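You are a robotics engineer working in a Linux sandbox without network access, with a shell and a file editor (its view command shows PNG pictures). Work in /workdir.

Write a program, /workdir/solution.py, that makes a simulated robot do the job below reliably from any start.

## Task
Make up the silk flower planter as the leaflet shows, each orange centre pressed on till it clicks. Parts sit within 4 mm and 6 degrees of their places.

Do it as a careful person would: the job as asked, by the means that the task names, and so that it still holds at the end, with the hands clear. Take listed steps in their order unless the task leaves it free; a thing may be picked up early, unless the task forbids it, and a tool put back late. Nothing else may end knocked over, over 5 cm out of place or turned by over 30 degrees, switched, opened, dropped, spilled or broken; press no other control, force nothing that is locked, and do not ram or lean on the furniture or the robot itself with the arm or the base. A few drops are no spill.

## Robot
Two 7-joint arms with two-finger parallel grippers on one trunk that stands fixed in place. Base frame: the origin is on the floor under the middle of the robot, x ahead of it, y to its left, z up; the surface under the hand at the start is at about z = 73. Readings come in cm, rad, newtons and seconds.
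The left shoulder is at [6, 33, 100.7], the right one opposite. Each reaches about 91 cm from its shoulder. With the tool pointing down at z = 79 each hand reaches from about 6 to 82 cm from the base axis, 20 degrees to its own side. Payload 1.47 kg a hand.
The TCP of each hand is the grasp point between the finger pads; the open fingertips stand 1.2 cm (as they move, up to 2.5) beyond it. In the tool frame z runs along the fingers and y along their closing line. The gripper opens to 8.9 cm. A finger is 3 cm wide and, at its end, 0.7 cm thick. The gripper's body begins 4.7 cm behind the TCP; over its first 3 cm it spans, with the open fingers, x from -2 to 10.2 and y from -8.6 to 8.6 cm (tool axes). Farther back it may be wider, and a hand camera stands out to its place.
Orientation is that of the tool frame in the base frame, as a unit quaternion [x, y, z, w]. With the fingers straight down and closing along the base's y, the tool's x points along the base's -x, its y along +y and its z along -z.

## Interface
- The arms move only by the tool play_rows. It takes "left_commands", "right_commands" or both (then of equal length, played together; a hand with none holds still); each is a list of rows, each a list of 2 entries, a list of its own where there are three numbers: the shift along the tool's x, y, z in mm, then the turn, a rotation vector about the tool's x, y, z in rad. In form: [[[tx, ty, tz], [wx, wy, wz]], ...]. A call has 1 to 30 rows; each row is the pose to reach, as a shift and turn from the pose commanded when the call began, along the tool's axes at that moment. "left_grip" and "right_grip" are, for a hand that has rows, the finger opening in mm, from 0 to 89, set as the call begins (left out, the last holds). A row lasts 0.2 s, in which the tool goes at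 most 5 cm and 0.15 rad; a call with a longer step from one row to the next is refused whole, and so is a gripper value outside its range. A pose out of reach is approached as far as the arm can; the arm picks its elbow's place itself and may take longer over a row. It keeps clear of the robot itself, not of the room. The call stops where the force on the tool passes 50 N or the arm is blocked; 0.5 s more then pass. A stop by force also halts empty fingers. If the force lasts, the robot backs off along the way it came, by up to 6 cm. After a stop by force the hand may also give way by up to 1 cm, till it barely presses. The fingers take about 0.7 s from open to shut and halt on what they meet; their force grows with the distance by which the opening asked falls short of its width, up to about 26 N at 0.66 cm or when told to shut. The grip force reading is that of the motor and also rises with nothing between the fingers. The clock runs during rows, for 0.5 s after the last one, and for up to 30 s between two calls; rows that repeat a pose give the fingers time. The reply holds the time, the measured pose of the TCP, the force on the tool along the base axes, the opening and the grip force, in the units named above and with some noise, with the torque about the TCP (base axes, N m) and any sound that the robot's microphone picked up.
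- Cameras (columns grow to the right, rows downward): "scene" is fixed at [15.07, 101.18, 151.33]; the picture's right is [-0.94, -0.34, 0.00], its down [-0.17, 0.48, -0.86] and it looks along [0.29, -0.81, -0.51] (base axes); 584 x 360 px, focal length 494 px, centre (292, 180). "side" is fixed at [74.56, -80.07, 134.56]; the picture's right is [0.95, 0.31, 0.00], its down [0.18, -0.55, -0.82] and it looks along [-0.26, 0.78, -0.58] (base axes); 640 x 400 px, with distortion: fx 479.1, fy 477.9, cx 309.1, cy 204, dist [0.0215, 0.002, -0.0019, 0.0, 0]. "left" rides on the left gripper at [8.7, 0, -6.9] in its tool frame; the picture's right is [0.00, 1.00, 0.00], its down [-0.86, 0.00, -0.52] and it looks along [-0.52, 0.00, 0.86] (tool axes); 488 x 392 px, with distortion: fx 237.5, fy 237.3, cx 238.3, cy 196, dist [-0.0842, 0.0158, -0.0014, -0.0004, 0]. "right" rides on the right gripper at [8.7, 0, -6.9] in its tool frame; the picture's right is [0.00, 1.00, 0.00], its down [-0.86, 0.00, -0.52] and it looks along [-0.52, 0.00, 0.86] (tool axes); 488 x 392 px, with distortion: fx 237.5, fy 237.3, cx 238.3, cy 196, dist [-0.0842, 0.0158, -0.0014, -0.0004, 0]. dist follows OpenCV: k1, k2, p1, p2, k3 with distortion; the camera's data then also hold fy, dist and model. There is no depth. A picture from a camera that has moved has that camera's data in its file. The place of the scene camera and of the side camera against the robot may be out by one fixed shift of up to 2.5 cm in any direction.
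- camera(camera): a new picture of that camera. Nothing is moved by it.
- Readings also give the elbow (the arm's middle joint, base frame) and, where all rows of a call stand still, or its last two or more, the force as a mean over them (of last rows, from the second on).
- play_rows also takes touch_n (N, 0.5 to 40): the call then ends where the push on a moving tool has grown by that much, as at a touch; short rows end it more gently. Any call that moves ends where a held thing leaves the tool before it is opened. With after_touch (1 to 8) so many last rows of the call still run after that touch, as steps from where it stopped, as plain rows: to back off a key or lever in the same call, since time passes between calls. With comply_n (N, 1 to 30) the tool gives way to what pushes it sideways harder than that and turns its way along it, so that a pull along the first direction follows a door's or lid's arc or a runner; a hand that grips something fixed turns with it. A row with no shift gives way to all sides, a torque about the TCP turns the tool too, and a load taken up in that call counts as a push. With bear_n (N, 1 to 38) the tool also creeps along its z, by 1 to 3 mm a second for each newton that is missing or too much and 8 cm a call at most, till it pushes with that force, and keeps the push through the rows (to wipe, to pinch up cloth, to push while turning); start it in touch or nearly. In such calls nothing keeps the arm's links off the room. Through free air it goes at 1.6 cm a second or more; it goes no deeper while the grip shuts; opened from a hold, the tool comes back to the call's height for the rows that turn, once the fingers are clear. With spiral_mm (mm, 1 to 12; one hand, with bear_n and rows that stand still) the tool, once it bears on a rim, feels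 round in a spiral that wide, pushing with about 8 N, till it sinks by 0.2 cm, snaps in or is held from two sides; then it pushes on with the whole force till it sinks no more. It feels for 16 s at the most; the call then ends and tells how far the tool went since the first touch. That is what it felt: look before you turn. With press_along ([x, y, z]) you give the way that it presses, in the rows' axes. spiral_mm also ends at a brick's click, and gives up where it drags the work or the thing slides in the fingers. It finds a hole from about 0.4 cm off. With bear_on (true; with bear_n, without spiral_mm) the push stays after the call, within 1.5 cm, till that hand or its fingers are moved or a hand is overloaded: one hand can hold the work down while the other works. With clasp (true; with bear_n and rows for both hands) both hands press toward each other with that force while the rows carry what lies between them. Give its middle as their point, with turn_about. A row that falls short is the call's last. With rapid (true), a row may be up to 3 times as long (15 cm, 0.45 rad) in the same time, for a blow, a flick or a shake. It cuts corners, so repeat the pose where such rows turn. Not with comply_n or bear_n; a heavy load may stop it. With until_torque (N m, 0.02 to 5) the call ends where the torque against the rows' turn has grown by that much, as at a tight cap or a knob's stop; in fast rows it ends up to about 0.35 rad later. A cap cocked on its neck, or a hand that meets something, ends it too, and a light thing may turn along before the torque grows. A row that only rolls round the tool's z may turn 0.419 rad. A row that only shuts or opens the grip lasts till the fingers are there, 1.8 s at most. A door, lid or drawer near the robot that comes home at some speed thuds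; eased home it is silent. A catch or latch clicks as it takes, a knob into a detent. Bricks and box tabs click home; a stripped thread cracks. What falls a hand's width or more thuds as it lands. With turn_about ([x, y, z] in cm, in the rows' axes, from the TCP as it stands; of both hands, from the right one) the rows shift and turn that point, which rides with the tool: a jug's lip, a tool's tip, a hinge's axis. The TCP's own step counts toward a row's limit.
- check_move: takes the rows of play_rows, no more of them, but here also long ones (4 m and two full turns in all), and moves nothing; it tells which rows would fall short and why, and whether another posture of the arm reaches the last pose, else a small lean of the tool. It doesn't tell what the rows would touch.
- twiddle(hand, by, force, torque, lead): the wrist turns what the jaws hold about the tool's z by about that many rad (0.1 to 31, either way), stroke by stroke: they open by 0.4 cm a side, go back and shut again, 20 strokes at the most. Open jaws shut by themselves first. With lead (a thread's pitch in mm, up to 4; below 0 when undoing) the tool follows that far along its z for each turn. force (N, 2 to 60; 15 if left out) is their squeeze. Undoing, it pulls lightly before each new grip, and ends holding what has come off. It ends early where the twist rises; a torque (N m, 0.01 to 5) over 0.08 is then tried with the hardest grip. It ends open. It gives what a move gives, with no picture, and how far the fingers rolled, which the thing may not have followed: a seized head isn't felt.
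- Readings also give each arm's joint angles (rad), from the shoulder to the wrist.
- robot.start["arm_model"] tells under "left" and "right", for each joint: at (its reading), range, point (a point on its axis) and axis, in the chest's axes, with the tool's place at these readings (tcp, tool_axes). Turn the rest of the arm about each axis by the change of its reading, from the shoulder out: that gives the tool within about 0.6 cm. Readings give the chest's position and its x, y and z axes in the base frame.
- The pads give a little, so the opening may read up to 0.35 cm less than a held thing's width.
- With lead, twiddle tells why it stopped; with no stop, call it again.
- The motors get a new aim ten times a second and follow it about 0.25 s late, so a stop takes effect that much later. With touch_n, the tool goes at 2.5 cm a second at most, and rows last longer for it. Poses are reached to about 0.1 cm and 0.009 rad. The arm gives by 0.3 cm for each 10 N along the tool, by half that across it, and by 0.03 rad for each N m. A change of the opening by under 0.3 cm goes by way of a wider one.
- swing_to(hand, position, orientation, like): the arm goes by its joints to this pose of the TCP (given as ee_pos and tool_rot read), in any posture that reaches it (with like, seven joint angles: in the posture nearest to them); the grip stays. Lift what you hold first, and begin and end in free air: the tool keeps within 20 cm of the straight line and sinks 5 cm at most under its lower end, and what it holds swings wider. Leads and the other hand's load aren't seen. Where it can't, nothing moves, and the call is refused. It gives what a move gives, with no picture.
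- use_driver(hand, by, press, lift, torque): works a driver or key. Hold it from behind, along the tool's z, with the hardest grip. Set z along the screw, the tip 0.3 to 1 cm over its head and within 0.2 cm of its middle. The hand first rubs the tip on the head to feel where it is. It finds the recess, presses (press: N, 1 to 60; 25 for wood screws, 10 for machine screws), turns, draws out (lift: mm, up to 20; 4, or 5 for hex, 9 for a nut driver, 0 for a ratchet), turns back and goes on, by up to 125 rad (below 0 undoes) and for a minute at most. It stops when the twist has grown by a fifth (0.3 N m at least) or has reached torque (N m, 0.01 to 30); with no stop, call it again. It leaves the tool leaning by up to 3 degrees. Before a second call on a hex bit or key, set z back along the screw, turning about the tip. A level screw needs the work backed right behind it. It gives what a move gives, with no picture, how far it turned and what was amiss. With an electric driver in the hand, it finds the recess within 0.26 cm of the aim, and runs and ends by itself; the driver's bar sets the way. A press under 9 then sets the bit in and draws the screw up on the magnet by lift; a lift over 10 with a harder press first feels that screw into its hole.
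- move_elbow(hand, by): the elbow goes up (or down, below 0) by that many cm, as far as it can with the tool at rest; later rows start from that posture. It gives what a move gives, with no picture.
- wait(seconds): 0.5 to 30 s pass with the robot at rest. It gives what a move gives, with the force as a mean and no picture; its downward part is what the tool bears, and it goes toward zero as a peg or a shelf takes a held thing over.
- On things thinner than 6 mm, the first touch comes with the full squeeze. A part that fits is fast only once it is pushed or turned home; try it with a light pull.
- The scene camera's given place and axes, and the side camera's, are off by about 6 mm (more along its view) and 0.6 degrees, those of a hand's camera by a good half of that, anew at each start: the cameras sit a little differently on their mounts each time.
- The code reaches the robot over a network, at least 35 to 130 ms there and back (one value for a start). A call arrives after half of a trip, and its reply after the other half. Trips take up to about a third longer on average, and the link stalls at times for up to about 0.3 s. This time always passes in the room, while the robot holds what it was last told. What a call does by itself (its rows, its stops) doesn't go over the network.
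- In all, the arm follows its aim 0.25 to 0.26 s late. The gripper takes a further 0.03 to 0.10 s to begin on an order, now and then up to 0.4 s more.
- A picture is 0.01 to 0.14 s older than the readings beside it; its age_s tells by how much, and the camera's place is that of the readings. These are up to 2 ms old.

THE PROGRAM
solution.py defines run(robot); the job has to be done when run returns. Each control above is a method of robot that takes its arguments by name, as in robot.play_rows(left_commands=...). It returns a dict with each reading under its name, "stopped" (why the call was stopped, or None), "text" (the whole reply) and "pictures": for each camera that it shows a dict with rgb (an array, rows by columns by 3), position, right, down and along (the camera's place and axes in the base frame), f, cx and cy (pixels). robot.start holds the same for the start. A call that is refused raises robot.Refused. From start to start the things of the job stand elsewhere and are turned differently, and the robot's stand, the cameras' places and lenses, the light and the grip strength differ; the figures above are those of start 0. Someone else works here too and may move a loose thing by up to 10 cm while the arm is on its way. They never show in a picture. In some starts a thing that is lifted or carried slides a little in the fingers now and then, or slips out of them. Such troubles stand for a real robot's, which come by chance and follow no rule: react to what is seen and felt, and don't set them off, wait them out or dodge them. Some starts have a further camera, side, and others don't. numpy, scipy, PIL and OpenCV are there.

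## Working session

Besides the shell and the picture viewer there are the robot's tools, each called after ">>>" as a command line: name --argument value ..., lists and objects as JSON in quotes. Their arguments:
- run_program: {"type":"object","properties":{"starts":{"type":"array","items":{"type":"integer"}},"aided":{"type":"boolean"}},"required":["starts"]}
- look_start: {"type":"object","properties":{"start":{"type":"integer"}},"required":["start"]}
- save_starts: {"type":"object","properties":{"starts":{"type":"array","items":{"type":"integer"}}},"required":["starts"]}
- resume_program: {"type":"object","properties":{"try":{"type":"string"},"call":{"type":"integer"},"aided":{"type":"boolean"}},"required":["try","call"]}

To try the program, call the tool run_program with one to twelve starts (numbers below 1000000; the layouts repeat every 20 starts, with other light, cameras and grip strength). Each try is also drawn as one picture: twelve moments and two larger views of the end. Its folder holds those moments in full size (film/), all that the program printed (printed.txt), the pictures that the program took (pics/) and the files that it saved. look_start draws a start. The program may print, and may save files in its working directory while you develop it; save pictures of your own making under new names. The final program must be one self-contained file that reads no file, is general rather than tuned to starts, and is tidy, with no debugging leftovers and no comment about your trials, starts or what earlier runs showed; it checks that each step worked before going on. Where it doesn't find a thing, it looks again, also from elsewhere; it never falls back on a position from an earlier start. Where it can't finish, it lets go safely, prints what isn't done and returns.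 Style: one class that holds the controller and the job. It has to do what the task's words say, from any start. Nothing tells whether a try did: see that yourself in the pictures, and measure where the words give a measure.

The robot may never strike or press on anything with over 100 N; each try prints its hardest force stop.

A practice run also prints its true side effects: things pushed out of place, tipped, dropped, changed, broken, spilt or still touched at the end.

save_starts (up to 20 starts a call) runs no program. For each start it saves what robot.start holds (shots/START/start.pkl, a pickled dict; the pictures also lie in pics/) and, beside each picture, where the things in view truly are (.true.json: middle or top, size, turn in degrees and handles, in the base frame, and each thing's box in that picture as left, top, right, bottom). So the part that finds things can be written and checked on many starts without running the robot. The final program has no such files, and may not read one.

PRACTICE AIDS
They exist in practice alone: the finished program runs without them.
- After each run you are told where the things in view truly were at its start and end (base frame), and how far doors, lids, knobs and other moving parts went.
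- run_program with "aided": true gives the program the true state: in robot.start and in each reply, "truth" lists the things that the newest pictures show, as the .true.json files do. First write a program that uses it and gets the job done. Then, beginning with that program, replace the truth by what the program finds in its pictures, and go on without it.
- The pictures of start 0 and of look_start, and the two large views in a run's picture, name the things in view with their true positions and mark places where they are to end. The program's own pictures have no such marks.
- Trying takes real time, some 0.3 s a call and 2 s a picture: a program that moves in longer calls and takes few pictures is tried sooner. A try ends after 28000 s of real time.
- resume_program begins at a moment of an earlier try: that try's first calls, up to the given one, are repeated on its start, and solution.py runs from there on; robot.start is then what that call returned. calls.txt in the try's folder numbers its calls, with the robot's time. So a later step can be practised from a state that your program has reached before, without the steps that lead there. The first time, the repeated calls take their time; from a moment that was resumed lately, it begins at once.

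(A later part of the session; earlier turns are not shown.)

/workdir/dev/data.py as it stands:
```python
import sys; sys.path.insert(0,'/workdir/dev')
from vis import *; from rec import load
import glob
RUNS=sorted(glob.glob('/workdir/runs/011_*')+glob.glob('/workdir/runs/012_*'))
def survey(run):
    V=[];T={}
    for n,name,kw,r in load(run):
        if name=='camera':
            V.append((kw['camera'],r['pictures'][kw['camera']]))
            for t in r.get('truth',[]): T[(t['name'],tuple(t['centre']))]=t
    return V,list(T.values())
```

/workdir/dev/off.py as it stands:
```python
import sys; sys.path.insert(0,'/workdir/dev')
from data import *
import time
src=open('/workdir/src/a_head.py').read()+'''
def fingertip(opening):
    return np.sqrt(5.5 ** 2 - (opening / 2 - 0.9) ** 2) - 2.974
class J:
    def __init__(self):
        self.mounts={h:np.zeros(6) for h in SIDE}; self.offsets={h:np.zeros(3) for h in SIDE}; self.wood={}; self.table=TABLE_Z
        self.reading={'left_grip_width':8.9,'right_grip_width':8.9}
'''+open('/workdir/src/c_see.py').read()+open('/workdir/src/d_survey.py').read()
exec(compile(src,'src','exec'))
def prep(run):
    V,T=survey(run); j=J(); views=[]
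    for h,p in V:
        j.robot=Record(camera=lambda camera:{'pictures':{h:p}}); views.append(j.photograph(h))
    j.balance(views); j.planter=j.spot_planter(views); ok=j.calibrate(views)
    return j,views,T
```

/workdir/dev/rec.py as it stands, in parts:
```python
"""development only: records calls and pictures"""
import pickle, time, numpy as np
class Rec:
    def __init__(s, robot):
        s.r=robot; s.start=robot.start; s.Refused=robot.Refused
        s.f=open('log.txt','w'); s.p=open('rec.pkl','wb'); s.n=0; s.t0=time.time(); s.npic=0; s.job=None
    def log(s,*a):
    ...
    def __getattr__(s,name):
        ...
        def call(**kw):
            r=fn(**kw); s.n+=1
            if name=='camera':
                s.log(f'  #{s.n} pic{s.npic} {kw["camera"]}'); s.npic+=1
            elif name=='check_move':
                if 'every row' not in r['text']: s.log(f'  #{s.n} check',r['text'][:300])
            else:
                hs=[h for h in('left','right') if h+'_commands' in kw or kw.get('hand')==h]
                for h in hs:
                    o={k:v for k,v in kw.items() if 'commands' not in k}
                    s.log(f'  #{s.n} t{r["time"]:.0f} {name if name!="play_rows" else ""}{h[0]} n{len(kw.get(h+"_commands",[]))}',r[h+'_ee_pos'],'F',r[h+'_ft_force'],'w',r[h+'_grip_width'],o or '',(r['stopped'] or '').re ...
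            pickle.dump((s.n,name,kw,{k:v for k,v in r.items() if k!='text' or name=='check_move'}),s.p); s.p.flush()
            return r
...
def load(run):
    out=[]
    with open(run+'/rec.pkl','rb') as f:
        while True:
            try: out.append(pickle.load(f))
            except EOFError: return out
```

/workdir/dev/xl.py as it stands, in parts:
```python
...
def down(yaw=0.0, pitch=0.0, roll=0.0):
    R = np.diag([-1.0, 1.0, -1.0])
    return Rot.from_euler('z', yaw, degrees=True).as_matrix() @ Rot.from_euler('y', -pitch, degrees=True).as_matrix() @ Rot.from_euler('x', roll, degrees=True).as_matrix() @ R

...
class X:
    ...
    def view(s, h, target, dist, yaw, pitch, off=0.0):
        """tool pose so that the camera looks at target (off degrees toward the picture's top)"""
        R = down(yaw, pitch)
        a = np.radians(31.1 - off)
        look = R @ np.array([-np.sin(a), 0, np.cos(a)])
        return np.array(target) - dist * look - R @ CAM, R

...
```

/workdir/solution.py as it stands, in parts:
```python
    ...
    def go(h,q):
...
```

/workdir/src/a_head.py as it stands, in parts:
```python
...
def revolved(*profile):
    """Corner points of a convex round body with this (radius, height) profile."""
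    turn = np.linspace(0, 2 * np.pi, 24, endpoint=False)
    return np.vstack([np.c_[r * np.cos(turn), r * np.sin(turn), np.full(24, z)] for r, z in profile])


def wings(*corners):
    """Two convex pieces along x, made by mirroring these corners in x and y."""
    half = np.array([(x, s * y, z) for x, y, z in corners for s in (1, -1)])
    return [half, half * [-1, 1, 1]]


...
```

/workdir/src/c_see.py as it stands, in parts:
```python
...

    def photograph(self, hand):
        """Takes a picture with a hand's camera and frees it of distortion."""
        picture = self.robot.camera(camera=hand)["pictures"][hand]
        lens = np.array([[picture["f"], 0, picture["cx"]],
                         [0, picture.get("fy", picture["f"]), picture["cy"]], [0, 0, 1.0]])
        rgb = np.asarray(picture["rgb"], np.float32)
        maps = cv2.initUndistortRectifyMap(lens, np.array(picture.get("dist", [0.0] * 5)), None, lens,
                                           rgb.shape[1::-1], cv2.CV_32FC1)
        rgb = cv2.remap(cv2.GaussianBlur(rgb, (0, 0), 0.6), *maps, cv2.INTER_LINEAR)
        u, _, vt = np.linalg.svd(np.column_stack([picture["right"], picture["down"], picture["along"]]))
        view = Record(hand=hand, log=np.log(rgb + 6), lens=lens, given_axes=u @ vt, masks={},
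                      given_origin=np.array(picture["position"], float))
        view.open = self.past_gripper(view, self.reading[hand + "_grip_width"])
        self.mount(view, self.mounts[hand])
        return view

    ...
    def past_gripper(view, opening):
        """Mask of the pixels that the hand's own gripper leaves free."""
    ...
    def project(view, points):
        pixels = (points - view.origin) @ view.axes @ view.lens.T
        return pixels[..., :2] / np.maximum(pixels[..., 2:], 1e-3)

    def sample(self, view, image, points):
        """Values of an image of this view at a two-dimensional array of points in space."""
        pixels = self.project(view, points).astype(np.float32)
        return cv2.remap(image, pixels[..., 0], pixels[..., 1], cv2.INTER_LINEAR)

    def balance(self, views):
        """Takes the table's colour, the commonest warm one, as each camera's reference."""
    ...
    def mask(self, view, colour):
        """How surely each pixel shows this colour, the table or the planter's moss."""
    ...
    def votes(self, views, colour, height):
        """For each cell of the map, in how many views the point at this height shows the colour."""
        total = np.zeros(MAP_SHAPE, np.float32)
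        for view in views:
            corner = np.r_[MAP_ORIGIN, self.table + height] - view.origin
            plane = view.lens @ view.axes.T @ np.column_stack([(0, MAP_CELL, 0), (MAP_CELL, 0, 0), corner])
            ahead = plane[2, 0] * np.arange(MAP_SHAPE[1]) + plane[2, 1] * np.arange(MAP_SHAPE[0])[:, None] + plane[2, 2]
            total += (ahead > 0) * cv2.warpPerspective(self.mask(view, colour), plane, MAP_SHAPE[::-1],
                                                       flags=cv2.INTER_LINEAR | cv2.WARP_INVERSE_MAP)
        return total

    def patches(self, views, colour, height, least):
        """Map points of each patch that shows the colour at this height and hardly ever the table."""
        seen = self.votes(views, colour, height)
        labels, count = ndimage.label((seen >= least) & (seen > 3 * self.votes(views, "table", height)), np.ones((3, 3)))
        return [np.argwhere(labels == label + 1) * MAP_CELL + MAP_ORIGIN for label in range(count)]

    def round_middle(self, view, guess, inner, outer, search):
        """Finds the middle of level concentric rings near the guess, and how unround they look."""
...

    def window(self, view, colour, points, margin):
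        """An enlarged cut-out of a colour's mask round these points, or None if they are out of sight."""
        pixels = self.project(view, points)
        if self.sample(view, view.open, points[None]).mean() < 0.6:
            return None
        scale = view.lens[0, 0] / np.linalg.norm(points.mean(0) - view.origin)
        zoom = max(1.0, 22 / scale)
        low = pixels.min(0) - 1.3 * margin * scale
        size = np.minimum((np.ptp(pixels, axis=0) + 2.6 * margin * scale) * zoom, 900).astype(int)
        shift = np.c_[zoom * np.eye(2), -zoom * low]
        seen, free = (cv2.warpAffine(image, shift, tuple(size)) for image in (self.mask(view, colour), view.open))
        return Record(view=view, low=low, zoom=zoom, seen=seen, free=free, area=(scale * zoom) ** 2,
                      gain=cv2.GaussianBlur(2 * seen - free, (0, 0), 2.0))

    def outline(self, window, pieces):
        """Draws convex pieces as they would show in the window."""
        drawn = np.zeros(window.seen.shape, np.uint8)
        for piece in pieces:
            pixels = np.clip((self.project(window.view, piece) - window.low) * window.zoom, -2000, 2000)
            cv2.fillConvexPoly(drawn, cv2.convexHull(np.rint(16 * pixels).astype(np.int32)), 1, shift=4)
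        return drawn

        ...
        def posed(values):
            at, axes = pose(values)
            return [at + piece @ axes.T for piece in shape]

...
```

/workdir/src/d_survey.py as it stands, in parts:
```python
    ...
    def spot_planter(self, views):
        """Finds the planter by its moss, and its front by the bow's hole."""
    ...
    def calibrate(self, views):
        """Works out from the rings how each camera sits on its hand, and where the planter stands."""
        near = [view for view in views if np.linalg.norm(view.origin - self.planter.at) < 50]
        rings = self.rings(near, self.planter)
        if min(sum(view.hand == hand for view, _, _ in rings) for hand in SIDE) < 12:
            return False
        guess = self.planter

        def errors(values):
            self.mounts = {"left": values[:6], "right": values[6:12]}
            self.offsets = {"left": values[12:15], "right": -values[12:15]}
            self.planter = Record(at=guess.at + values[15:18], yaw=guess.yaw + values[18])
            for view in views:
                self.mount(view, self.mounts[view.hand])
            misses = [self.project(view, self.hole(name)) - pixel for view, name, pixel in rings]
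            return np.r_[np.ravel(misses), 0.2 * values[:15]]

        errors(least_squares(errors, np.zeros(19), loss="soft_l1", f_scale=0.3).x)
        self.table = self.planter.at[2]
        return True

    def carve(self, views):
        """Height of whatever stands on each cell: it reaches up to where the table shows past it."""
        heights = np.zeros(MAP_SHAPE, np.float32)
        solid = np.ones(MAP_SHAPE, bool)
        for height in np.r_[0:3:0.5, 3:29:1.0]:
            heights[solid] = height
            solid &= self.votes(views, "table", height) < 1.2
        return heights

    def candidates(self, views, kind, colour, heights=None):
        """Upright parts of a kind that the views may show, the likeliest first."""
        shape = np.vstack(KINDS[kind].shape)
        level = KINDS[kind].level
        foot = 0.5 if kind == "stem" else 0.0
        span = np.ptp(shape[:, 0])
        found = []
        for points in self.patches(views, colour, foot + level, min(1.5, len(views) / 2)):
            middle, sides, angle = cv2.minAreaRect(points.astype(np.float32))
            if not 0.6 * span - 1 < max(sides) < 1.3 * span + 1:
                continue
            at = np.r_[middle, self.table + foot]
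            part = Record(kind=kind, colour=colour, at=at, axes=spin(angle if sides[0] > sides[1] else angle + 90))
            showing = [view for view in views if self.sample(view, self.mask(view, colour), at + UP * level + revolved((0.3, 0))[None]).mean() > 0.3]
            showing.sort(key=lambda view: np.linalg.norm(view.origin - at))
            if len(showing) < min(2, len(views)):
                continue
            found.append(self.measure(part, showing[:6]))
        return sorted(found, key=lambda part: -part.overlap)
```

View /workdir/tmp/a.png

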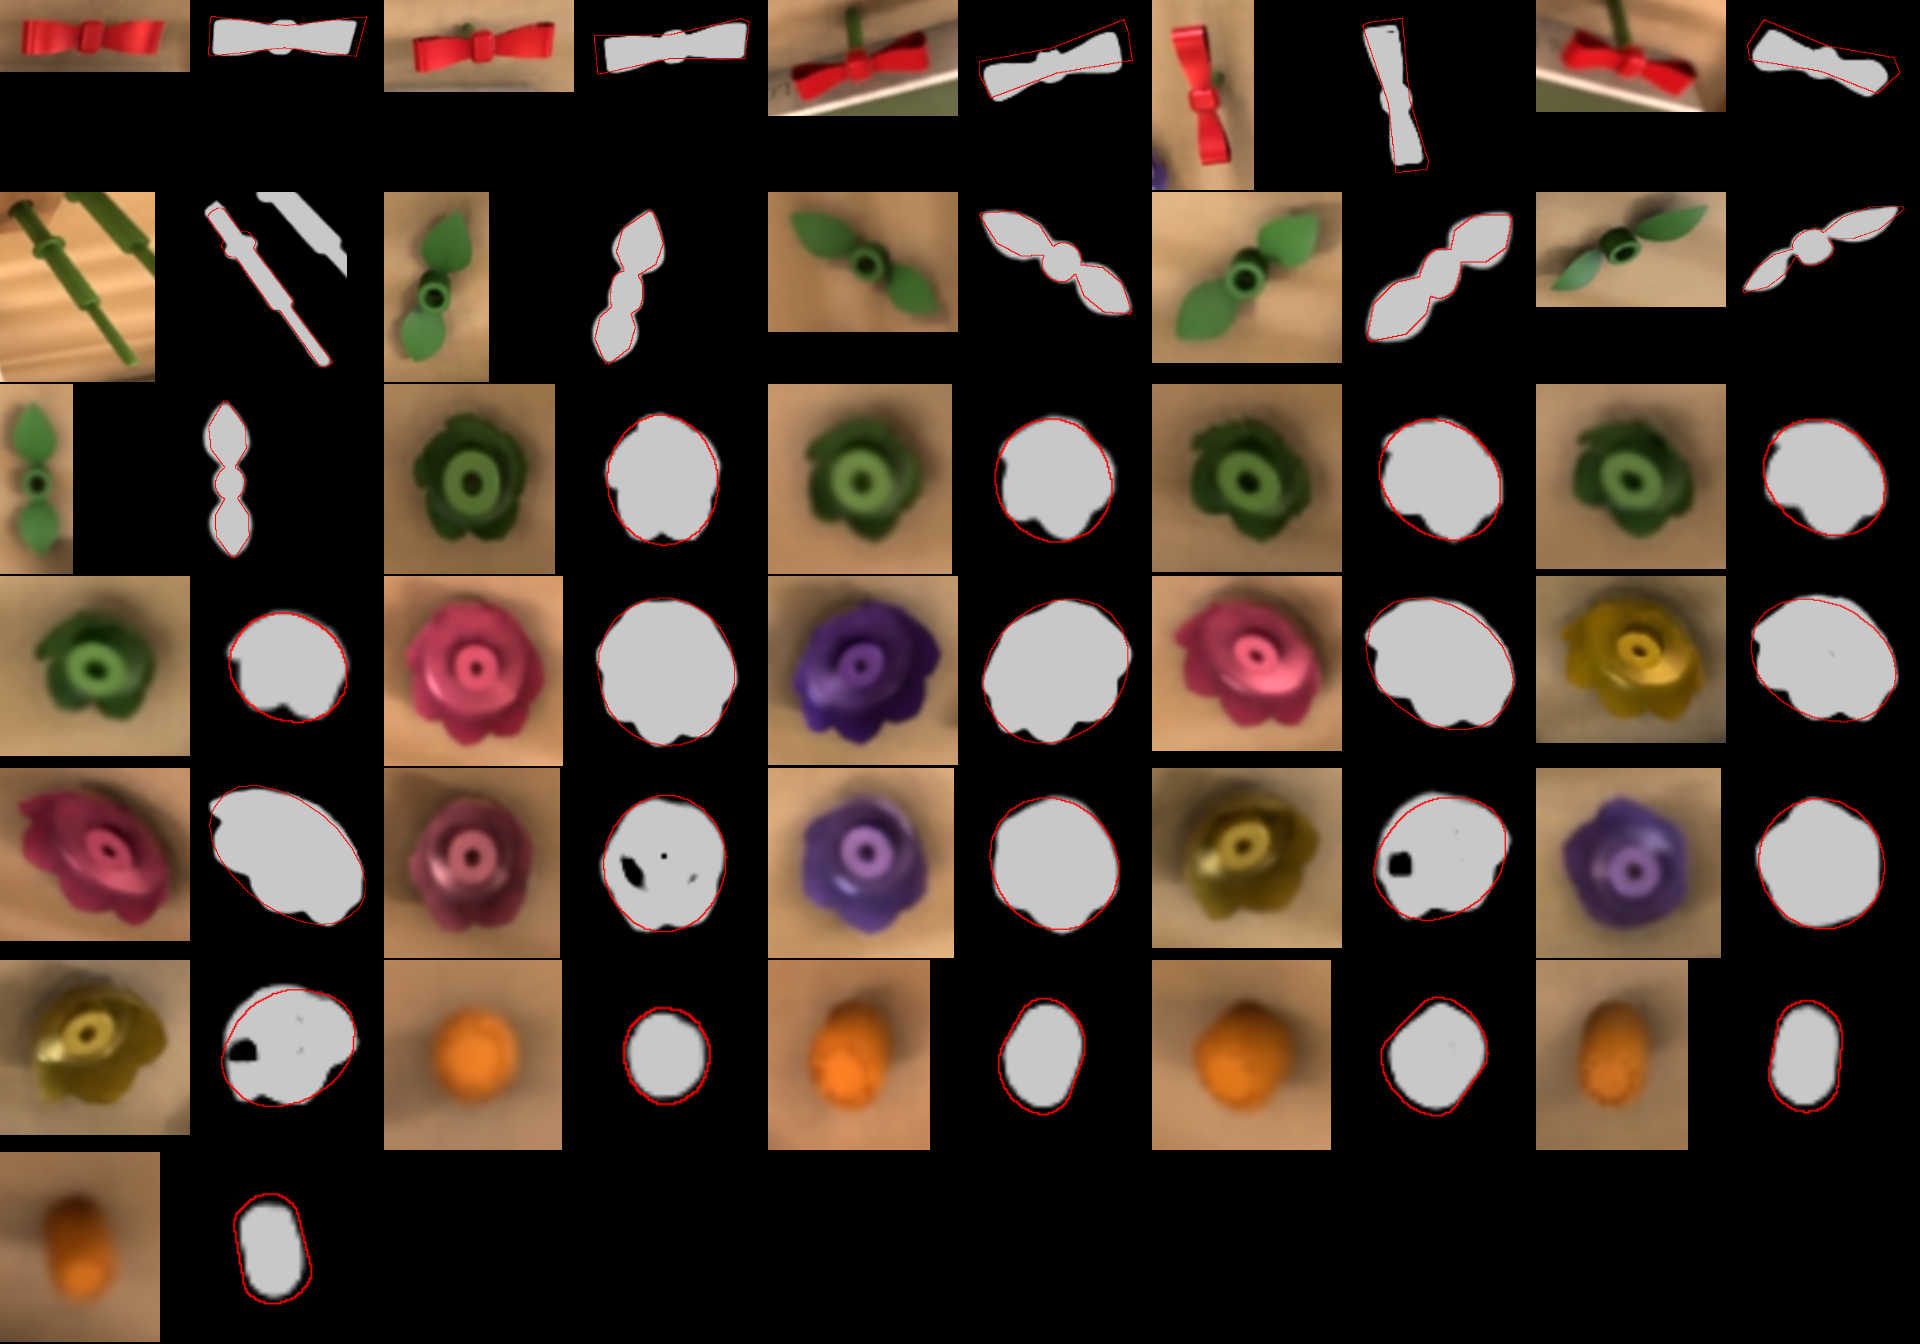

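```bash
cd /workdir; cat > tmp/t5.py <<'EOF'
import sys; sys.path.insert(0,'/workdir/dev')
from off import *
np.set_printoptions(suppress=True,linewidth=200)
W=pickle.load(open('tmp/W.pkl','rb')); j=J()
M={'bow':(lambda q:wings((0.4,q[0],q[1]),(0.4,q[0],q[2]),(q[3],q[4],q[5]),(q[3],q[4],q[6]))+[np.array([(x*q[7],y*q[8],z) for x in(1,-1) for y in(1,-1) for z in (q[9],q[10])])],[0.45,4.8,5.2,3.5,0.85,4.7,5.4,0.5,0.75,4.4,5.4]),
'leaf':(lambda q:[revolved((q[0],0),(q[0],q[1]))]+wings((0.8,q[2],q[3]),(1.8,q[4],q[5]),(3.0,q[6],q[7]),(q[8],0.1,q[9])),[0.85,1.3,0.3,0.3,1.1,0.6,1.1,0.9,4.2,1.2]),
'calyx':(lambda q:[revolved((q[0],0),(q[1],q[2]),(q[3],q[4]))],[0.8,1.5,0.5,1.55,0.9]),
'large':(lambda q:[revolved((q[0],0),(q[1],0.7),(q[2],q[3]),(q[4],q[5]))],[1.2,2.4,2.8,1.4,2.7,1.8]),
'small':(lambda q:[revolved((q[0],0),(q[1],0.6),(q[2],q[3]),(q[4],q[5]))],[1.0,1.7,2.0,1.3,1.8,1.8]),
'centre':(lambda q:[revolved((q[0],0),(q[1],q[2]),(0.4,q[3]))],[0.72,0.72,2.2,2.5])}
for k in sys.argv[1:]:
    f,q0=M[k]; q0=np.array(q0,float); q=q0.copy(); L=W[k]
    parts={id(p):p for d,p,w in L}
    def cost(sh,LL,dp=0): return sum(-np.vdot(j.outline(w,[p.at+dp+s@p.axes.T for s in sh]).astype(np.float32),w.gain)/w.area for d,p,w in LL)/len(LL)
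    for it in range(4):
        q=minimize(lambda q:cost(f(q),L)+0.05*np.sum((q-q0)**2),q,method='Nelder-Mead',options=dict(initial_simplex=q+np.vstack([0*q,0.15*np.eye(len(q))]),maxfev=60*len(q))).x
        sh=f(q); E=[]
        for p in parts.values():
            LL=[a for a in L if a[1] is p]
            fit=lambda LL:minimize(lambda d:cost(sh,LL,np.r_[d,0]),[0,0],method='Nelder-Mead',options=dict(initial_simplex=[[0,0],[.15,0],[0,.15]],xatol=0.005,fatol=0.005)).x
            if len(LL)>=3:
                p.at=p.at+np.r_[fit(LL),0]
                if it==3:
                    for a in LL:
                        e=fit([a]); u=(p.at-a[2].view.origin)[:2]; u/=np.linalg.norm(u); E.append([e@u,e@[-u[1],u[0]]])
    E=np.array(E); print(k,q.round(2),'single-view err along/across mean',E.mean(0).round(3),'sd',E.std(0).round(3),len(E))
EOF
export OMP_NUM_THREADS=1 OPENBLAS_NUM_THREADS=1; python tmp/t5.py bow leaf calyx centre & python tmp/t5.py large small; wait
```

```text
large [1.21 2.44 2.73 1.48 2.75 1.83] single-view err along/across mean [-0.021  0.02 ] sd [0.043 0.028] 46
small [1.2  1.59 1.87 1.46 1.89 1.86] single-view err along/across mean [-0.009  0.011] sd [0.04  0.028] 41
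bow [0.51 5.13 5.36 3.43 0.81 4.67 5.76 0.45 0.71 4.7  5.47] single-view err along/across mean [-0.013 -0.003] sd [0.018 0.031] 16
leaf [0.84 1.23 0.47 0.15 1.24 0.69 1.12 1.15 4.14 1.03] single-view err along/across mean [ 0.026 -0.003] sd [0.014 0.022] 9
calyx [1.   1.45 0.58 1.48 0.84] single-view err along/across mean [-0.013  0.015] sd [0.026 0.023] 49
centre [0.66 0.71 1.97 2.47] single-view err along/across mean [0.005 0.001] sd [0.038 0.02 ] 68
```

```bash
cd /workdir; cat > src/a_head.py <<'EOF'
"""Makes up the silk flower planter: bow pick, stems, leaf pairs, calyxes, petal cups and centres.

Lengths are in cm and angles in degrees. A hand's pose is [x, y, z, yaw, pitch, roll]: at yaw 0
its camera is on the robot's side, and the pitch leans the fingers away from the camera. A part's
place is the middle of its foot, and its heights count from there.
"""
from types import SimpleNamespace as Record

import cv2
import numpy as np
from scipy import ndimage
from scipy.optimize import least_squares, minimize
from scipy.spatial.transform import Rotation

UP = np.array([0.0, 0.0, 1.0])
SIDE = {"left": 1, "right": -1}
SHOULDER = {hand: np.array([6.0, 33.0 * side, 100.7]) for hand, side in SIDE.items()}
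REST = {hand: np.array([34.0, 54.0 * side, 104.0, 55.0 * side, 0.0, 0.0]) for hand, side in SIDE.items()}
REACH = 64.0
CAMERA = np.array([8.7, 0.0, -6.9])
CAMERA_LEAN = 31.1
FULL_OPENING = 8.9
PITCHES = (0, 8, -8, 16, -16, 24, -24, 31, -31)

TABLE_Z = 73.0
MAP_ORIGIN = np.array([8.0, -66.0])
MAP_CELL = 0.25
MAP_SHAPE = (381, 529)
MARGINS = (0.25, 0.75, 1.25, 2.0)

# Middle hue, half its range and least saturation, in log chroma against the table's colour.
COLOURS = {
    "orange": (67, 9, 0.48), "yellow": (88, 12, 0.3), "green": (148, 42, 0.25),
    "purple": (280, 22, 0.45), "pink": (320, 21, 0.3), "red": (346, 22, 0.4),
}

# The planter's x runs from its front to its back, and its y to the left as seen from the front.
PLANTER_TOP = 4.7
HOLES = {"pink": (0.8, 8.8), "yellow": (0.8, 0.0), "purple": (0.8, -8.8), "bow": (-2.6, -4.4)}
FLOWERS = ("pink", "yellow", "purple")
STEM_TOP = 14.5
RACK_FLOOR, RACK_TOP = 0.5, 2.45


def revolved(*profile):
    """Corner points of a convex round body with this (radius, height) profile."""
    turn = np.linspace(0, 2 * np.pi, 24, endpoint=False)
    return np.vstack([np.c_[r * np.cos(turn), r * np.sin(turn), np.full(24, z)] for r, z in profile])


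def block(half_x, half_y, bottom, top):
    return np.array([(x, y, z) for x in (-half_x, half_x) for y in (-half_y, half_y) for z in (bottom, top)])


def wings(*corners):
    """Two convex pieces along x, made by mirroring these corners in x and y."""
    half = np.array([(x, side * y, z) for x, y, z in corners for side in (1, -1)])
    return [half, half * [-1, 1, 1]]


# In the leaflet's order. shape: the convex pieces that show in the part's colour; bulk: the room
# it takes; level: a height at which it is broad; width: what the fingers read on it; gap: how much
# wider they open; hold: the height that they grip, and low: that of their ends; seat: its foot's
# height over the table when in place, and drop: from how far above that it is let go.
KINDS = {
    "bow": Record(
        shape=[block(0.45, 0.71, 4.7, 5.47)] + wings((0.4, 0.5, 5.1), (0.4, 0.5, 5.35), (3.43, 0.81, 4.67), (3.43, 0.81, 5.76)),
        bulk=block(3.8, 0.85, 0, 5.7), level=5.2, width=1.6, gap=1.8, hold=5.0, low=4.2, seat=1.5, drop=0.0),
    "stem": Record(
        shape=[revolved((0.45, 0), (0.43, 9.55)), revolved((0.75, 5.1), (0.75, 5.5)), revolved((0.23, 9.5), (0.23, 13))],
        bulk=revolved((0.55, 0), (0.55, 13)), level=8.0, width=0.85, gap=1.5, hold=8.8, low=7.7, seat=1.5, drop=0.0),
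    "leaf": Record(
        shape=[revolved((0.84, 0), (0.84, 1.23))] + wings((0.8, 0.4, 0.15), (1.8, 1.22, 0.69), (3.0, 1.12, 1.12), (4.15, 0.1, 1.1)),
        bulk=np.vstack(wings((3.0, 1.2, 0), (3.0, 1.2, 1.4), (4.2, 0.2, 1.4))),
        level=0.8, width=1.8, gap=1.8, hold=0.9, low=0.15, seat=7.1, drop=0.0),
    "calyx": Record(
        shape=[revolved((1.0, 0), (1.45, 0.58), (1.48, 0.84))],
        bulk=revolved((1.65, 0), (1.65, 1.1)), level=0.7, width=3.25, gap=1.4, hold=0.8, low=0.15, seat=11.1, drop=0.0),
    "large": Record(
        shape=[revolved((1.21, 0), (2.44, 0.7), (2.73, 1.48), (2.75, 1.83))],
        bulk=revolved((2.9, 0), (2.9, 2.1)), level=1.4, width=5.75, gap=1.2, hold=1.5, low=0.3, seat=12.1, drop=0.0),
    "small": Record(
        shape=[revolved((1.2, 0), (1.59, 0.6), (1.87, 1.46), (1.89, 1.86))],
        bulk=revolved((2.05, 0), (2.05, 2.1)), level=1.4, width=4.05, gap=1.3, hold=1.6, low=0.9, seat=12.9, drop=0.5),
    "centre": Record(
        shape=[revolved((0.68, 0), (0.71, 1.97), (0.4, 2.47))],
        bulk=revolved((0.8, 0), (0.8, 2.6)), level=1.3, width=1.6, gap=1.6, hold=1.9, low=1.25, seat=13.8, drop=0.0),
}
LONG_KINDS = ("bow", "leaf")
WANTED = ([("bow", "red", 1), ("stem", "green", 3), ("leaf", "green", 3), ("calyx", "green", 3), ("centre", "orange", 3)]
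          + [(kind, colour, 1) for kind in ("large", "small") for colour in FLOWERS])


def heading(yaw):
    """Level unit vector at this yaw."""
    angle = np.radians(yaw)
    return np.array([np.cos(angle), np.sin(angle), 0.0])


def spin(yaw):
    """Rotation about the vertical."""
    return np.column_stack([heading(yaw), heading(yaw + 90), UP])


def bearing(vector):
    return np.degrees(np.arctan2(vector[..., 1], vector[..., 0]))


def wrapped(angle, period=360):
    return (angle + period / 2) % period - period / 2


def ramp(value, width):
    """Rises from 0 to 1 over this width round zero."""
    return np.clip(value / width + 0.5, 0, 1)


def tool_axes(angles):
    """The tool's axes for a [yaw, pitch, roll], or for a list of them."""
    return Rotation.from_euler("ZYX", np.multiply(angles, [1, -1, 1]), degrees=True).as_matrix() * [-1, 1, -1]


def fingertip(opening):
    """How far the fingers' ends stand beyond the TCP."""
    return np.sqrt(5.5 ** 2 - (opening / 2 - 0.9) ** 2) - 2.974


def gripper_points(opening):
    """Points on the gripper's surface in the tool's frame, and which of them lie on the fingers."""
    def along(*corners):
        return [a + (b - a) * t for a, b in zip(np.array(corners), np.array(corners[1:]))
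                for t in np.linspace(0, 1, int(np.linalg.norm(b - a) / 0.8) + 2)]

    def both_sides(outline, half_width):
        return [(x, side * (opening / 2 + y), fingertip(opening) + z)
                for y, z in outline for side in (1, -1) for x in np.linspace(-half_width, half_width, 5)]

    fingers = both_sides(along((0, -3), (0, 0), (0.75, 0), (0.75, -1.3), (1.5, -1.4), (1.5, -3.0)), 1.5)
    rest = both_sides(along((1.5, -3.0), (2.4, -3.5), (5.0, -6.0), (5.0, -8.0)), 1.6)
    rest += [(x, y, z) for x, z in along((-3.75, -8), (-2.2, -3.8), (2.2, -3.8), (3.75, -8)) for y in np.linspace(-5.2, 5.2, 11)]
    rest += [(x, y, z) for x, z in along((4, -11), (7.4, -6.2), (10.9, -6.2), (10.9, -9.7)) for y in (-1.4, 0, 1.4)]
    rest += [(x, y, z) for x, z in along((-3.8, -7.7), (-5.8, -7.7), (-5.8, -12)) for y in (-2.4, -0.8, 0.8, 2.4)]
    rest += list(revolved((5.2, -11), (5.0, -16), (5.0, -22)))
    return np.array(fingers + rest), np.arange(len(fingers) + len(rest)) < len(fingers)


def cells(points):
    """Map indices of points in space."""
    index = np.rint((points[..., :2] - MAP_ORIGIN) / MAP_CELL).astype(int)
    return np.clip(index[..., 0], 0, MAP_SHAPE[0] - 1), np.clip(index[..., 1], 0, MAP_SHAPE[1] - 1)


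def raised(pose, height):
    return pose + np.r_[0, 0, height, 0, 0, 0]


EOF
cat > src/b_move.py <<'EOF'
class PlanterMaker:
    """Drives the arms, reads the hand cameras and does the job."""

    def __init__(self, robot):
        self.robot = robot
        self.reading = robot.start
        self.mounts = {hand: np.zeros(6) for hand in SIDE}
        self.offsets = {hand: np.zeros(3) for hand in SIDE}
        self.wood = {}
        self.table = TABLE_Z
        self.planter = self.rack = self.clutter = self.bare = None
        self.parts = []
        self.held = None
        self.hand = "right"
        self.aim, self.pose = {}, {}
        for hand in SIDE:
            self.aim[hand] = at, axes = self.tool(hand)
            self.pose[hand] = np.r_[at, Rotation.from_matrix(axes * [-1, 1, -1]).as_euler("ZYX", degrees=True) * [1, -1, 1]]

    # ---------------------------------------------------------------- moving

    def tool(self, hand):
        """The measured place and axes of a hand's TCP."""
        return (np.array(self.reading[hand + "_ee_pos"]) - self.offsets[hand],
                Rotation.from_quat(self.reading[hand + "_tool_rot"]).as_matrix())

    def opening(self):
        return self.reading[self.hand + "_grip_width"]

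    def rows(self, poses):
        at, axes = self.aim[self.hand]
        return [[(10 * (pose[:3] - at) @ axes).tolist(), Rotation.from_matrix(axes.T @ tool_axes(pose[3:])).as_rotvec().tolist()]
                for pose in poses]

    def play(self, poses, opening=None, touch=None):
        """Takes the working hand through the poses, one a row. Returns False if it was stopped."""
        hand = self.hand
        while len(poses):
            count = 30 if np.ptp(np.vstack([self.pose[hand], poses[:30]])[:, 3:], axis=0).sum() < 160 else 20
            chunk, poses = poses[:count], poses[count:]
            order = {hand + "_commands": self.rows(chunk)}
            if opening is not None:
                order[hand + "_grip"] = 10 * float(opening)
            if touch:
                order["touch_n"] = touch
            self.reading = self.robot.play_rows(**order)
            at, axes = self.tool(hand)
            if self.reading["stopped"] or not poses.size and np.linalg.norm(at - chunk[-1][:3]) > 1.0:
                pose = self.nearest_on(np.vstack([self.pose[hand], chunk]), at, axes)
                on_course = np.linalg.norm(pose[:3] - at) < 0.4
                self.pose[hand] = pose if on_course else np.r_[at, pose[3:]]
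                self.aim[hand] = (pose[:3], tool_axes(pose[3:])) if on_course else (at, axes)
                return False
            self.pose[hand] = chunk[-1]
            self.aim[hand] = chunk[-1][:3], tool_axes(chunk[-1][3:])
        return True

    @staticmethod
    def nearest_on(course, at, axes):
        """The pose on a course of poses that is nearest to this place and these axes."""
        poses = np.vstack([np.linspace(a, b, 25) for a, b in zip(course, course[1:])])
        turned = np.linalg.norm(tool_axes(poses[:, 3:]) - axes, axis=(1, 2))
        return poses[np.argmin(np.linalg.norm(poses[:, :3] - at, axis=1) + 3 * turned)]

    def steps(self, corners, stride):
        """Rows from the hand's pose through these corners, easing off at the end."""
        poses = [self.pose[self.hand]]
        for corner in corners:
            change = corner - poses[-1]
            count = np.ceil(max(np.linalg.norm(change[:3]) / stride, np.linalg.norm(change[3:]) / 7.5) - 1e-6)
            poses += list(np.linspace(poses[-1], corner, int(count) + 1)[1:])
        if len(poses) > 1 and stride > 0.5:
            poses.insert(-1, 0.25 * poses[-2] + 0.75 * poses[-1])
        return np.array(poses[1:] + poses[-1:])

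    def slide(self, pose, stride=1.5, opening=None, touch=None):
        """Goes straight to a pose near by. Returns False if the hand was stopped."""
        return self.play(self.steps([pose], stride), opening, touch)

    def settle(self, pose):
        """Homes in on a pose in free air, taking up any drift between the commands and the readings."""
        for _ in range(3):
            self.slide(pose, 0.4)
            at, _ = self.tool(self.hand)
            self.aim[self.hand] = pose[:3] + 0.4 * (at - pose[:3]), self.aim[self.hand][1]
            log('    settle', (at - pose[:3]).round(2), np.degrees(Rotation.from_matrix(self.tool(self.hand)[1] @ tool_axes(pose[3:]).T).as_rotvec()).round(2))  #D
            if np.linalg.norm(at - pose[:3]) < 0.15:
                return

    def set_fingers(self, opening):
        self.play(np.array([self.pose[self.hand]] * (3 if opening else 1)), opening)

    def travel(self, goal, opening=None):
        """Goes to a pose through free air: over the obstacles, once they are known."""
        corners = [goal] if self.clutter is None else self.route(goal, opening)
        if not self.play(self.steps(corners, 3.0 if self.held else 4.0), opening):
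            if not (self.held and self.opening() < 0.5 * KINDS[self.held.part.kind].width):
                raise RuntimeError(f"the {self.hand} arm was stopped on its way: {self.reading['stopped']}")

    def use(self, hand):
        """Makes this the working hand, with the other at rest out of its way."""
        if hand != self.hand:
            self.travel(REST[self.hand], FULL_OPENING)
            self.hand = hand

    @staticmethod
    def stretch(hand, poses):
        """Distance from the shoulder to the wrist joint at each pose."""
        fingers = tool_axes(poses[..., 3:])[..., 2]
        span = SHOULDER[hand] - poses[..., :3] + 24.7 * fingers
        along = np.sum(span * fingers, axis=-1)
        return np.hypot(along, np.sqrt(np.sum(span * span, axis=-1) - along ** 2) - 7.6)

    @staticmethod
    def wound(hand, poses):
        """The poses with their yaws put into the one turn that the arm's last joint has."""
        outward = bearing(poses[:, :2] - SHOULDER[hand][:2])
        poses = poses.copy()
        poses[:, 3] = outward + SIDE[hand] * ((SIDE[hand] * (poses[:, 3] - outward)) % 360)
        return poses

    def within_reach(self, hand, poses):
        """Which poses suit the arm's length and last joint and keep off the arm at rest."""
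        stretch = self.stretch(hand, poses)
        twist = SIDE[hand] * (poses[:, 3] - bearing(poses[:, :2] - SHOULDER[hand][:2]))
        apart = SIDE[hand] * poses[:, 1] > -np.interp(poses[:, 0], [30, 50], [16, 30])
        return (stretch < REACH) & (stretch > 17) & (twist > 8) & (twist < 352) & apart

EOF
cat > src/e_plan.py <<'EOF'
    # ---------------------------------------------------------------- planning

    def bulks(self, without=()):
        """The room that the planter, the rack and the parts take, as sets of corner points."""
        bulks = [self.planter.at + block(4.2, 12.5, 0, 4.8) @ spin(self.planter.yaw).T]
        bulks += [] if self.rack is None else [self.rack]
        skipped = [id(part) for part in without] + ([id(self.held.part)] if self.held else [])
        return bulks + [part.at + KINDS[part.kind].bulk @ part.axes.T for part in self.parts if id(part) not in skipped]

    def footprints(self, bulks):
        """Height map of these bulks."""
        heights = np.zeros(MAP_SHAPE, np.float32)
        for bulk in sorted(bulks, key=lambda points: points[:, 2].max()):
            corners = np.rint(16 * (bulk[:, 1::-1] - MAP_ORIGIN[::-1]) / MAP_CELL).astype(np.int32)
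            cv2.fillConvexPoly(heights, cv2.convexHull(corners), bulk[:, 2].max() - self.table, shift=4)
        return heights

    @staticmethod
    def widened(heights, margin):
        size = 2 * round(margin / MAP_CELL) + 1
        return cv2.dilate(heights, cv2.getStructuringElement(cv2.MORPH_ELLIPSE, (size, size)))

    def terrain(self, without=(), extra=()):
        """Height maps of all that stands on the table, grown by each of the margins."""
        heights = np.maximum(self.clutter, self.footprints(self.bulks(without) + list(extra)))
        return [self.table + self.widened(heights + (heights > 0) * np.float32(margin / 2), margin) for margin in MARGINS]

    @staticmethod
    def shortfall(terrain, poses, opening, room, load=None):
        """How far each pose would have to rise for the gripper and its load to keep this much room."""
        points, fingers = gripper_points(opening)
        if load is not None:
            points, fingers = np.vstack([points, load]), np.r_[fingers, np.ones(len(load), bool)]
        world = poses[:, None, :3] + points @ tool_axes(poses[:, 3:]).transpose(0, 2, 1)
        index = cells(world)
        return np.max(np.where(fingers, terrain[room][index], terrain[room + 1][index] + 0.3) - world[..., 2], axis=1)

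    def best_pose(self, hand, poses, terrain, openings, lift, costs=0.0):
        """The roomiest and easiest of the poses, as (cost, pose); the hand must also reach lift above it."""
        poses = self.wound(hand, np.asarray(poses, float))
        costs = costs + abs(poses[:, 3] - 20 * SIDE[hand]) / 150
        able = self.within_reach(hand, poses) & self.within_reach(hand, raised(poses, lift))
        poses, costs = poses[able], costs[able]
        if not len(poses):
            return np.inf, None
        costs += 0.6 * np.maximum(self.stretch(hand, raised(poses, lift)) - REACH + 2, 0)
        for room, penalty in enumerate((np.inf, 2.5, 1.0)):
            tight = np.max([self.shortfall(terrain, poses, opening, room) for opening in openings], axis=0) > 0
            costs[tight] += penalty
        return costs.min(), poses[costs.argmin()]

    @staticmethod
    def grip_on(kind, pitch):
        """Where an upright part's foot lies in the tool's frame when it is gripped at this pitch."""
        form = KINDS[kind]
        aside = np.clip(pitch / 25, -0.8, 0.8) * (form.hold - form.low < 1.0)
        cos, sin = np.cos(np.radians(pitch)), np.sin(np.radians(pitch))
        depth = (form.hold - form.low - (1.5 - abs(aside)) * abs(sin)) / cos
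        return np.array([aside + form.hold * sin, 0, fingertip(form.width) - depth + form.hold * cos])

    def poses_for(self, foot, at, yaws, pitch, roll=0):
        """Poses at these yaws that bring the point foot of the tool's frame to the place at."""
        angles = np.array([(yaw, pitch, roll) for yaw in yaws], float)
        return np.c_[at - tool_axes(angles) @ foot, angles]

    @staticmethod
    def yaws_for(kind, yaw):
        return [yaw, yaw + 180] if kind in LONG_KINDS else np.arange(0, 360, 10)

    def grasp(self, hand, part, pitch, terrain):
        form = KINDS[part.kind]
        poses = self.poses_for(self.grip_on(part.kind, pitch), part.at, self.yaws_for(part.kind, bearing(part.axes[:, 0])), pitch)
        return self.best_pose(hand, poses, terrain, (form.width, form.width + form.gap), 6 if part.kind == "stem" else 3)

    def setting(self, hand, kind, foot, pitch, hole, terrain, skew=0.0):
        """The best pose in which a part that is held so sits in its place at this hole."""
        form = KINDS[kind]
        at = np.r_[self.hole(hole)[:2], self.table + form.seat + form.drop]
        poses = self.poses_for(foot, at, self.yaws_for(kind, self.planter.yaw + 90 - skew), pitch)
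        lift = self.entry(kind) - at[2] + 3.5
        return self.best_pose(hand, poses, terrain, (form.width, form.width + 0.8), lift)

    def entry(self, kind):
        """Height at which a part's foot meets the hole or the stem that takes it."""
        return self.table + (PLANTER_TOP if kind in ("bow", "stem") else STEM_TOP)

    def built(self, hole):
        return [part for part in self.parts if part.hole == hole]

    def choose(self, kind, holes):
        """Picks the next hole, the hardest first, with the part, hand and pitch that suit it best."""
        form = KINDS[kind]
        loose = [part for part in self.parts if part.kind == kind and not part.hole]
        ways = [(hand, pitch) for hand in SIDE for pitch in PITCHES]
        taking = []
        for part in loose:
            terrain = self.terrain([part])
            taking.append([self.grasp(hand, part, pitch, terrain)[0] for hand, pitch in ways])
        plans = []
        for hole in holes:
            terrain = self.terrain(self.built(hole))
            giving = [self.setting(hand, kind, self.grip_on(kind, pitch), pitch, hole, terrain)[0] for hand, pitch in ways]
            options = []
            for part, costs in zip(loose, taking):
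                if part.colour == hole or part.colour not in FLOWERS:
                    for (hand, pitch), take, give in zip(ways, costs, giving):
                        cost = take + abs(pitch) / (8 if form.hold - form.low < 1.0 else 14) + 0.3 * (hand != self.hand)
                        options.append(Record(cost=cost + give, part=part, hand=hand, pitch=pitch, hole=hole, direct=True))
                        if kind != "stem":
                            options.append(Record(cost=cost + min(giving) + 6, part=part, hand=hand, pitch=pitch, hole=hole, direct=False))
            plans.append(min(options, key=lambda plan: plan.cost))
        possible = [plan for plan in plans if np.isfinite(plan.cost)]
        if not possible:
            raise RuntimeError(f"no way was found to take a {kind} to its place")
        return max(possible, key=lambda plan: (plan.direct, plan.cost))

    def route(self, goal, opening=None):
        """Corners of a way to the goal: up, over the obstacles as low as is safe, and down."""
        hand, start = self.hand, self.pose[self.hand]
        terrain = self.terrain()
        load = None
        if self.held:
            load = self.held.at + KINDS[self.held.part.kind].bulk @ self.held.axes.T
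        openings = {self.opening(), opening or self.opening()}
        ways = []
        for pulls in ((0, 0), (0, 8), (8, 0), (8, 8), (16, 16), (26, 26)):
            bends = [pose + np.r_[pull * heading(bearing(SHOULDER[hand] - pose[:3])), 0, 0, 0] for pose, pull in zip((start, goal), pulls)]
            way = [start]
            for corner in bends + [goal]:
                count = np.ceil(np.linalg.norm((corner - way[-1]) * [1, 1, 0, 0.2, 0.2, 0.2]) / 1.0)
                way += list(np.linspace(way[-1], corner, int(count) + 1)[1:])
            way = np.array(way + [goal] * (len(way) == 1))
            need = way[:, 2] + np.max([self.shortfall(terrain, way, min(size, FULL_OPENING), 2, load) for size in openings], axis=0)
            need = ndimage.maximum_filter1d(need, 3) + 0.6
            need[[0, -1]] = np.maximum(need[[0, -1]], [start[2], goal[2]])
            way[:, 2] = self.arch(need)
            over = max(self.stretch(hand, way).max() - REACH - 0.5, 0)
            ways.append((20 * over + way[:, 2].max() + 0.25 * sum(pulls), way))
        way = min(ways, key=lambda entry: entry[0])[1]
        if self.stretch(hand, way).max() > REACH + 0.8:
            raise RuntimeError(f"the {hand} arm has no way to {goal[:3].round()}")
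        bent = np.linalg.norm(np.diff(way, 2, axis=0), axis=1) > 1e-4
        return [way[0], *way[1:-1][bent], way[-1], goal]

    @staticmethod
    def arch(heights):
        """The lowest concave line that keeps above these heights."""
        index = np.arange(len(heights))
        corners = [0]
        while corners[-1] < index[-1]:
            last = corners[-1]
            corners.append(last + 1 + np.argmax((heights[last + 1:] - heights[last]) / (index[last + 1:] - last) + 1e-9 * index[last + 1:]))
        return np.interp(index, corners, heights[corners])

    def vantage(self, hand, point, yaw, distance, terrain, opening=FULL_OPENING, pitch=0):
        """A pose from which the hand's camera sees the point, looking about along this yaw."""
        poses, costs = [], []
        for turn in (0, 15, -15, 30, -30, 50, -50, 75, -75, 110, -110, 180):
            for lean in (28, 16, 4, 40):
                for extra in (0, 5, 12):
                    ray = np.sin(np.radians(lean)) * heading(yaw + turn) - np.cos(np.radians(lean)) * UP
                    sight = point - np.arange(0.5, distance, 0.5)[:, None] * ray
                    if np.any(terrain[1][cells(sight)] > sight[:, 2] + 0.3):
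                        continue
                    for tilt in (lean - 28, lean - 18, lean - 8):
                        angles = (yaw + turn, tilt, 0)
                        poses.append(np.r_[point - (distance + extra) * ray - tool_axes(angles) @ CAMERA, angles])
                        costs.append(abs(turn) / 30 + abs(lean - 24) / 25 + extra / 4 + abs(tilt - pitch) / 40)
        if not poses:
            return None
        return self.best_pose(hand, poses, terrain, (opening,), 1.0, np.array(costs))[1]

EOF
python - <<'EOF'
import re
s=open('/workdir/src/c_see.py').read()
s=s.replace('''    def photograph(self, hand):
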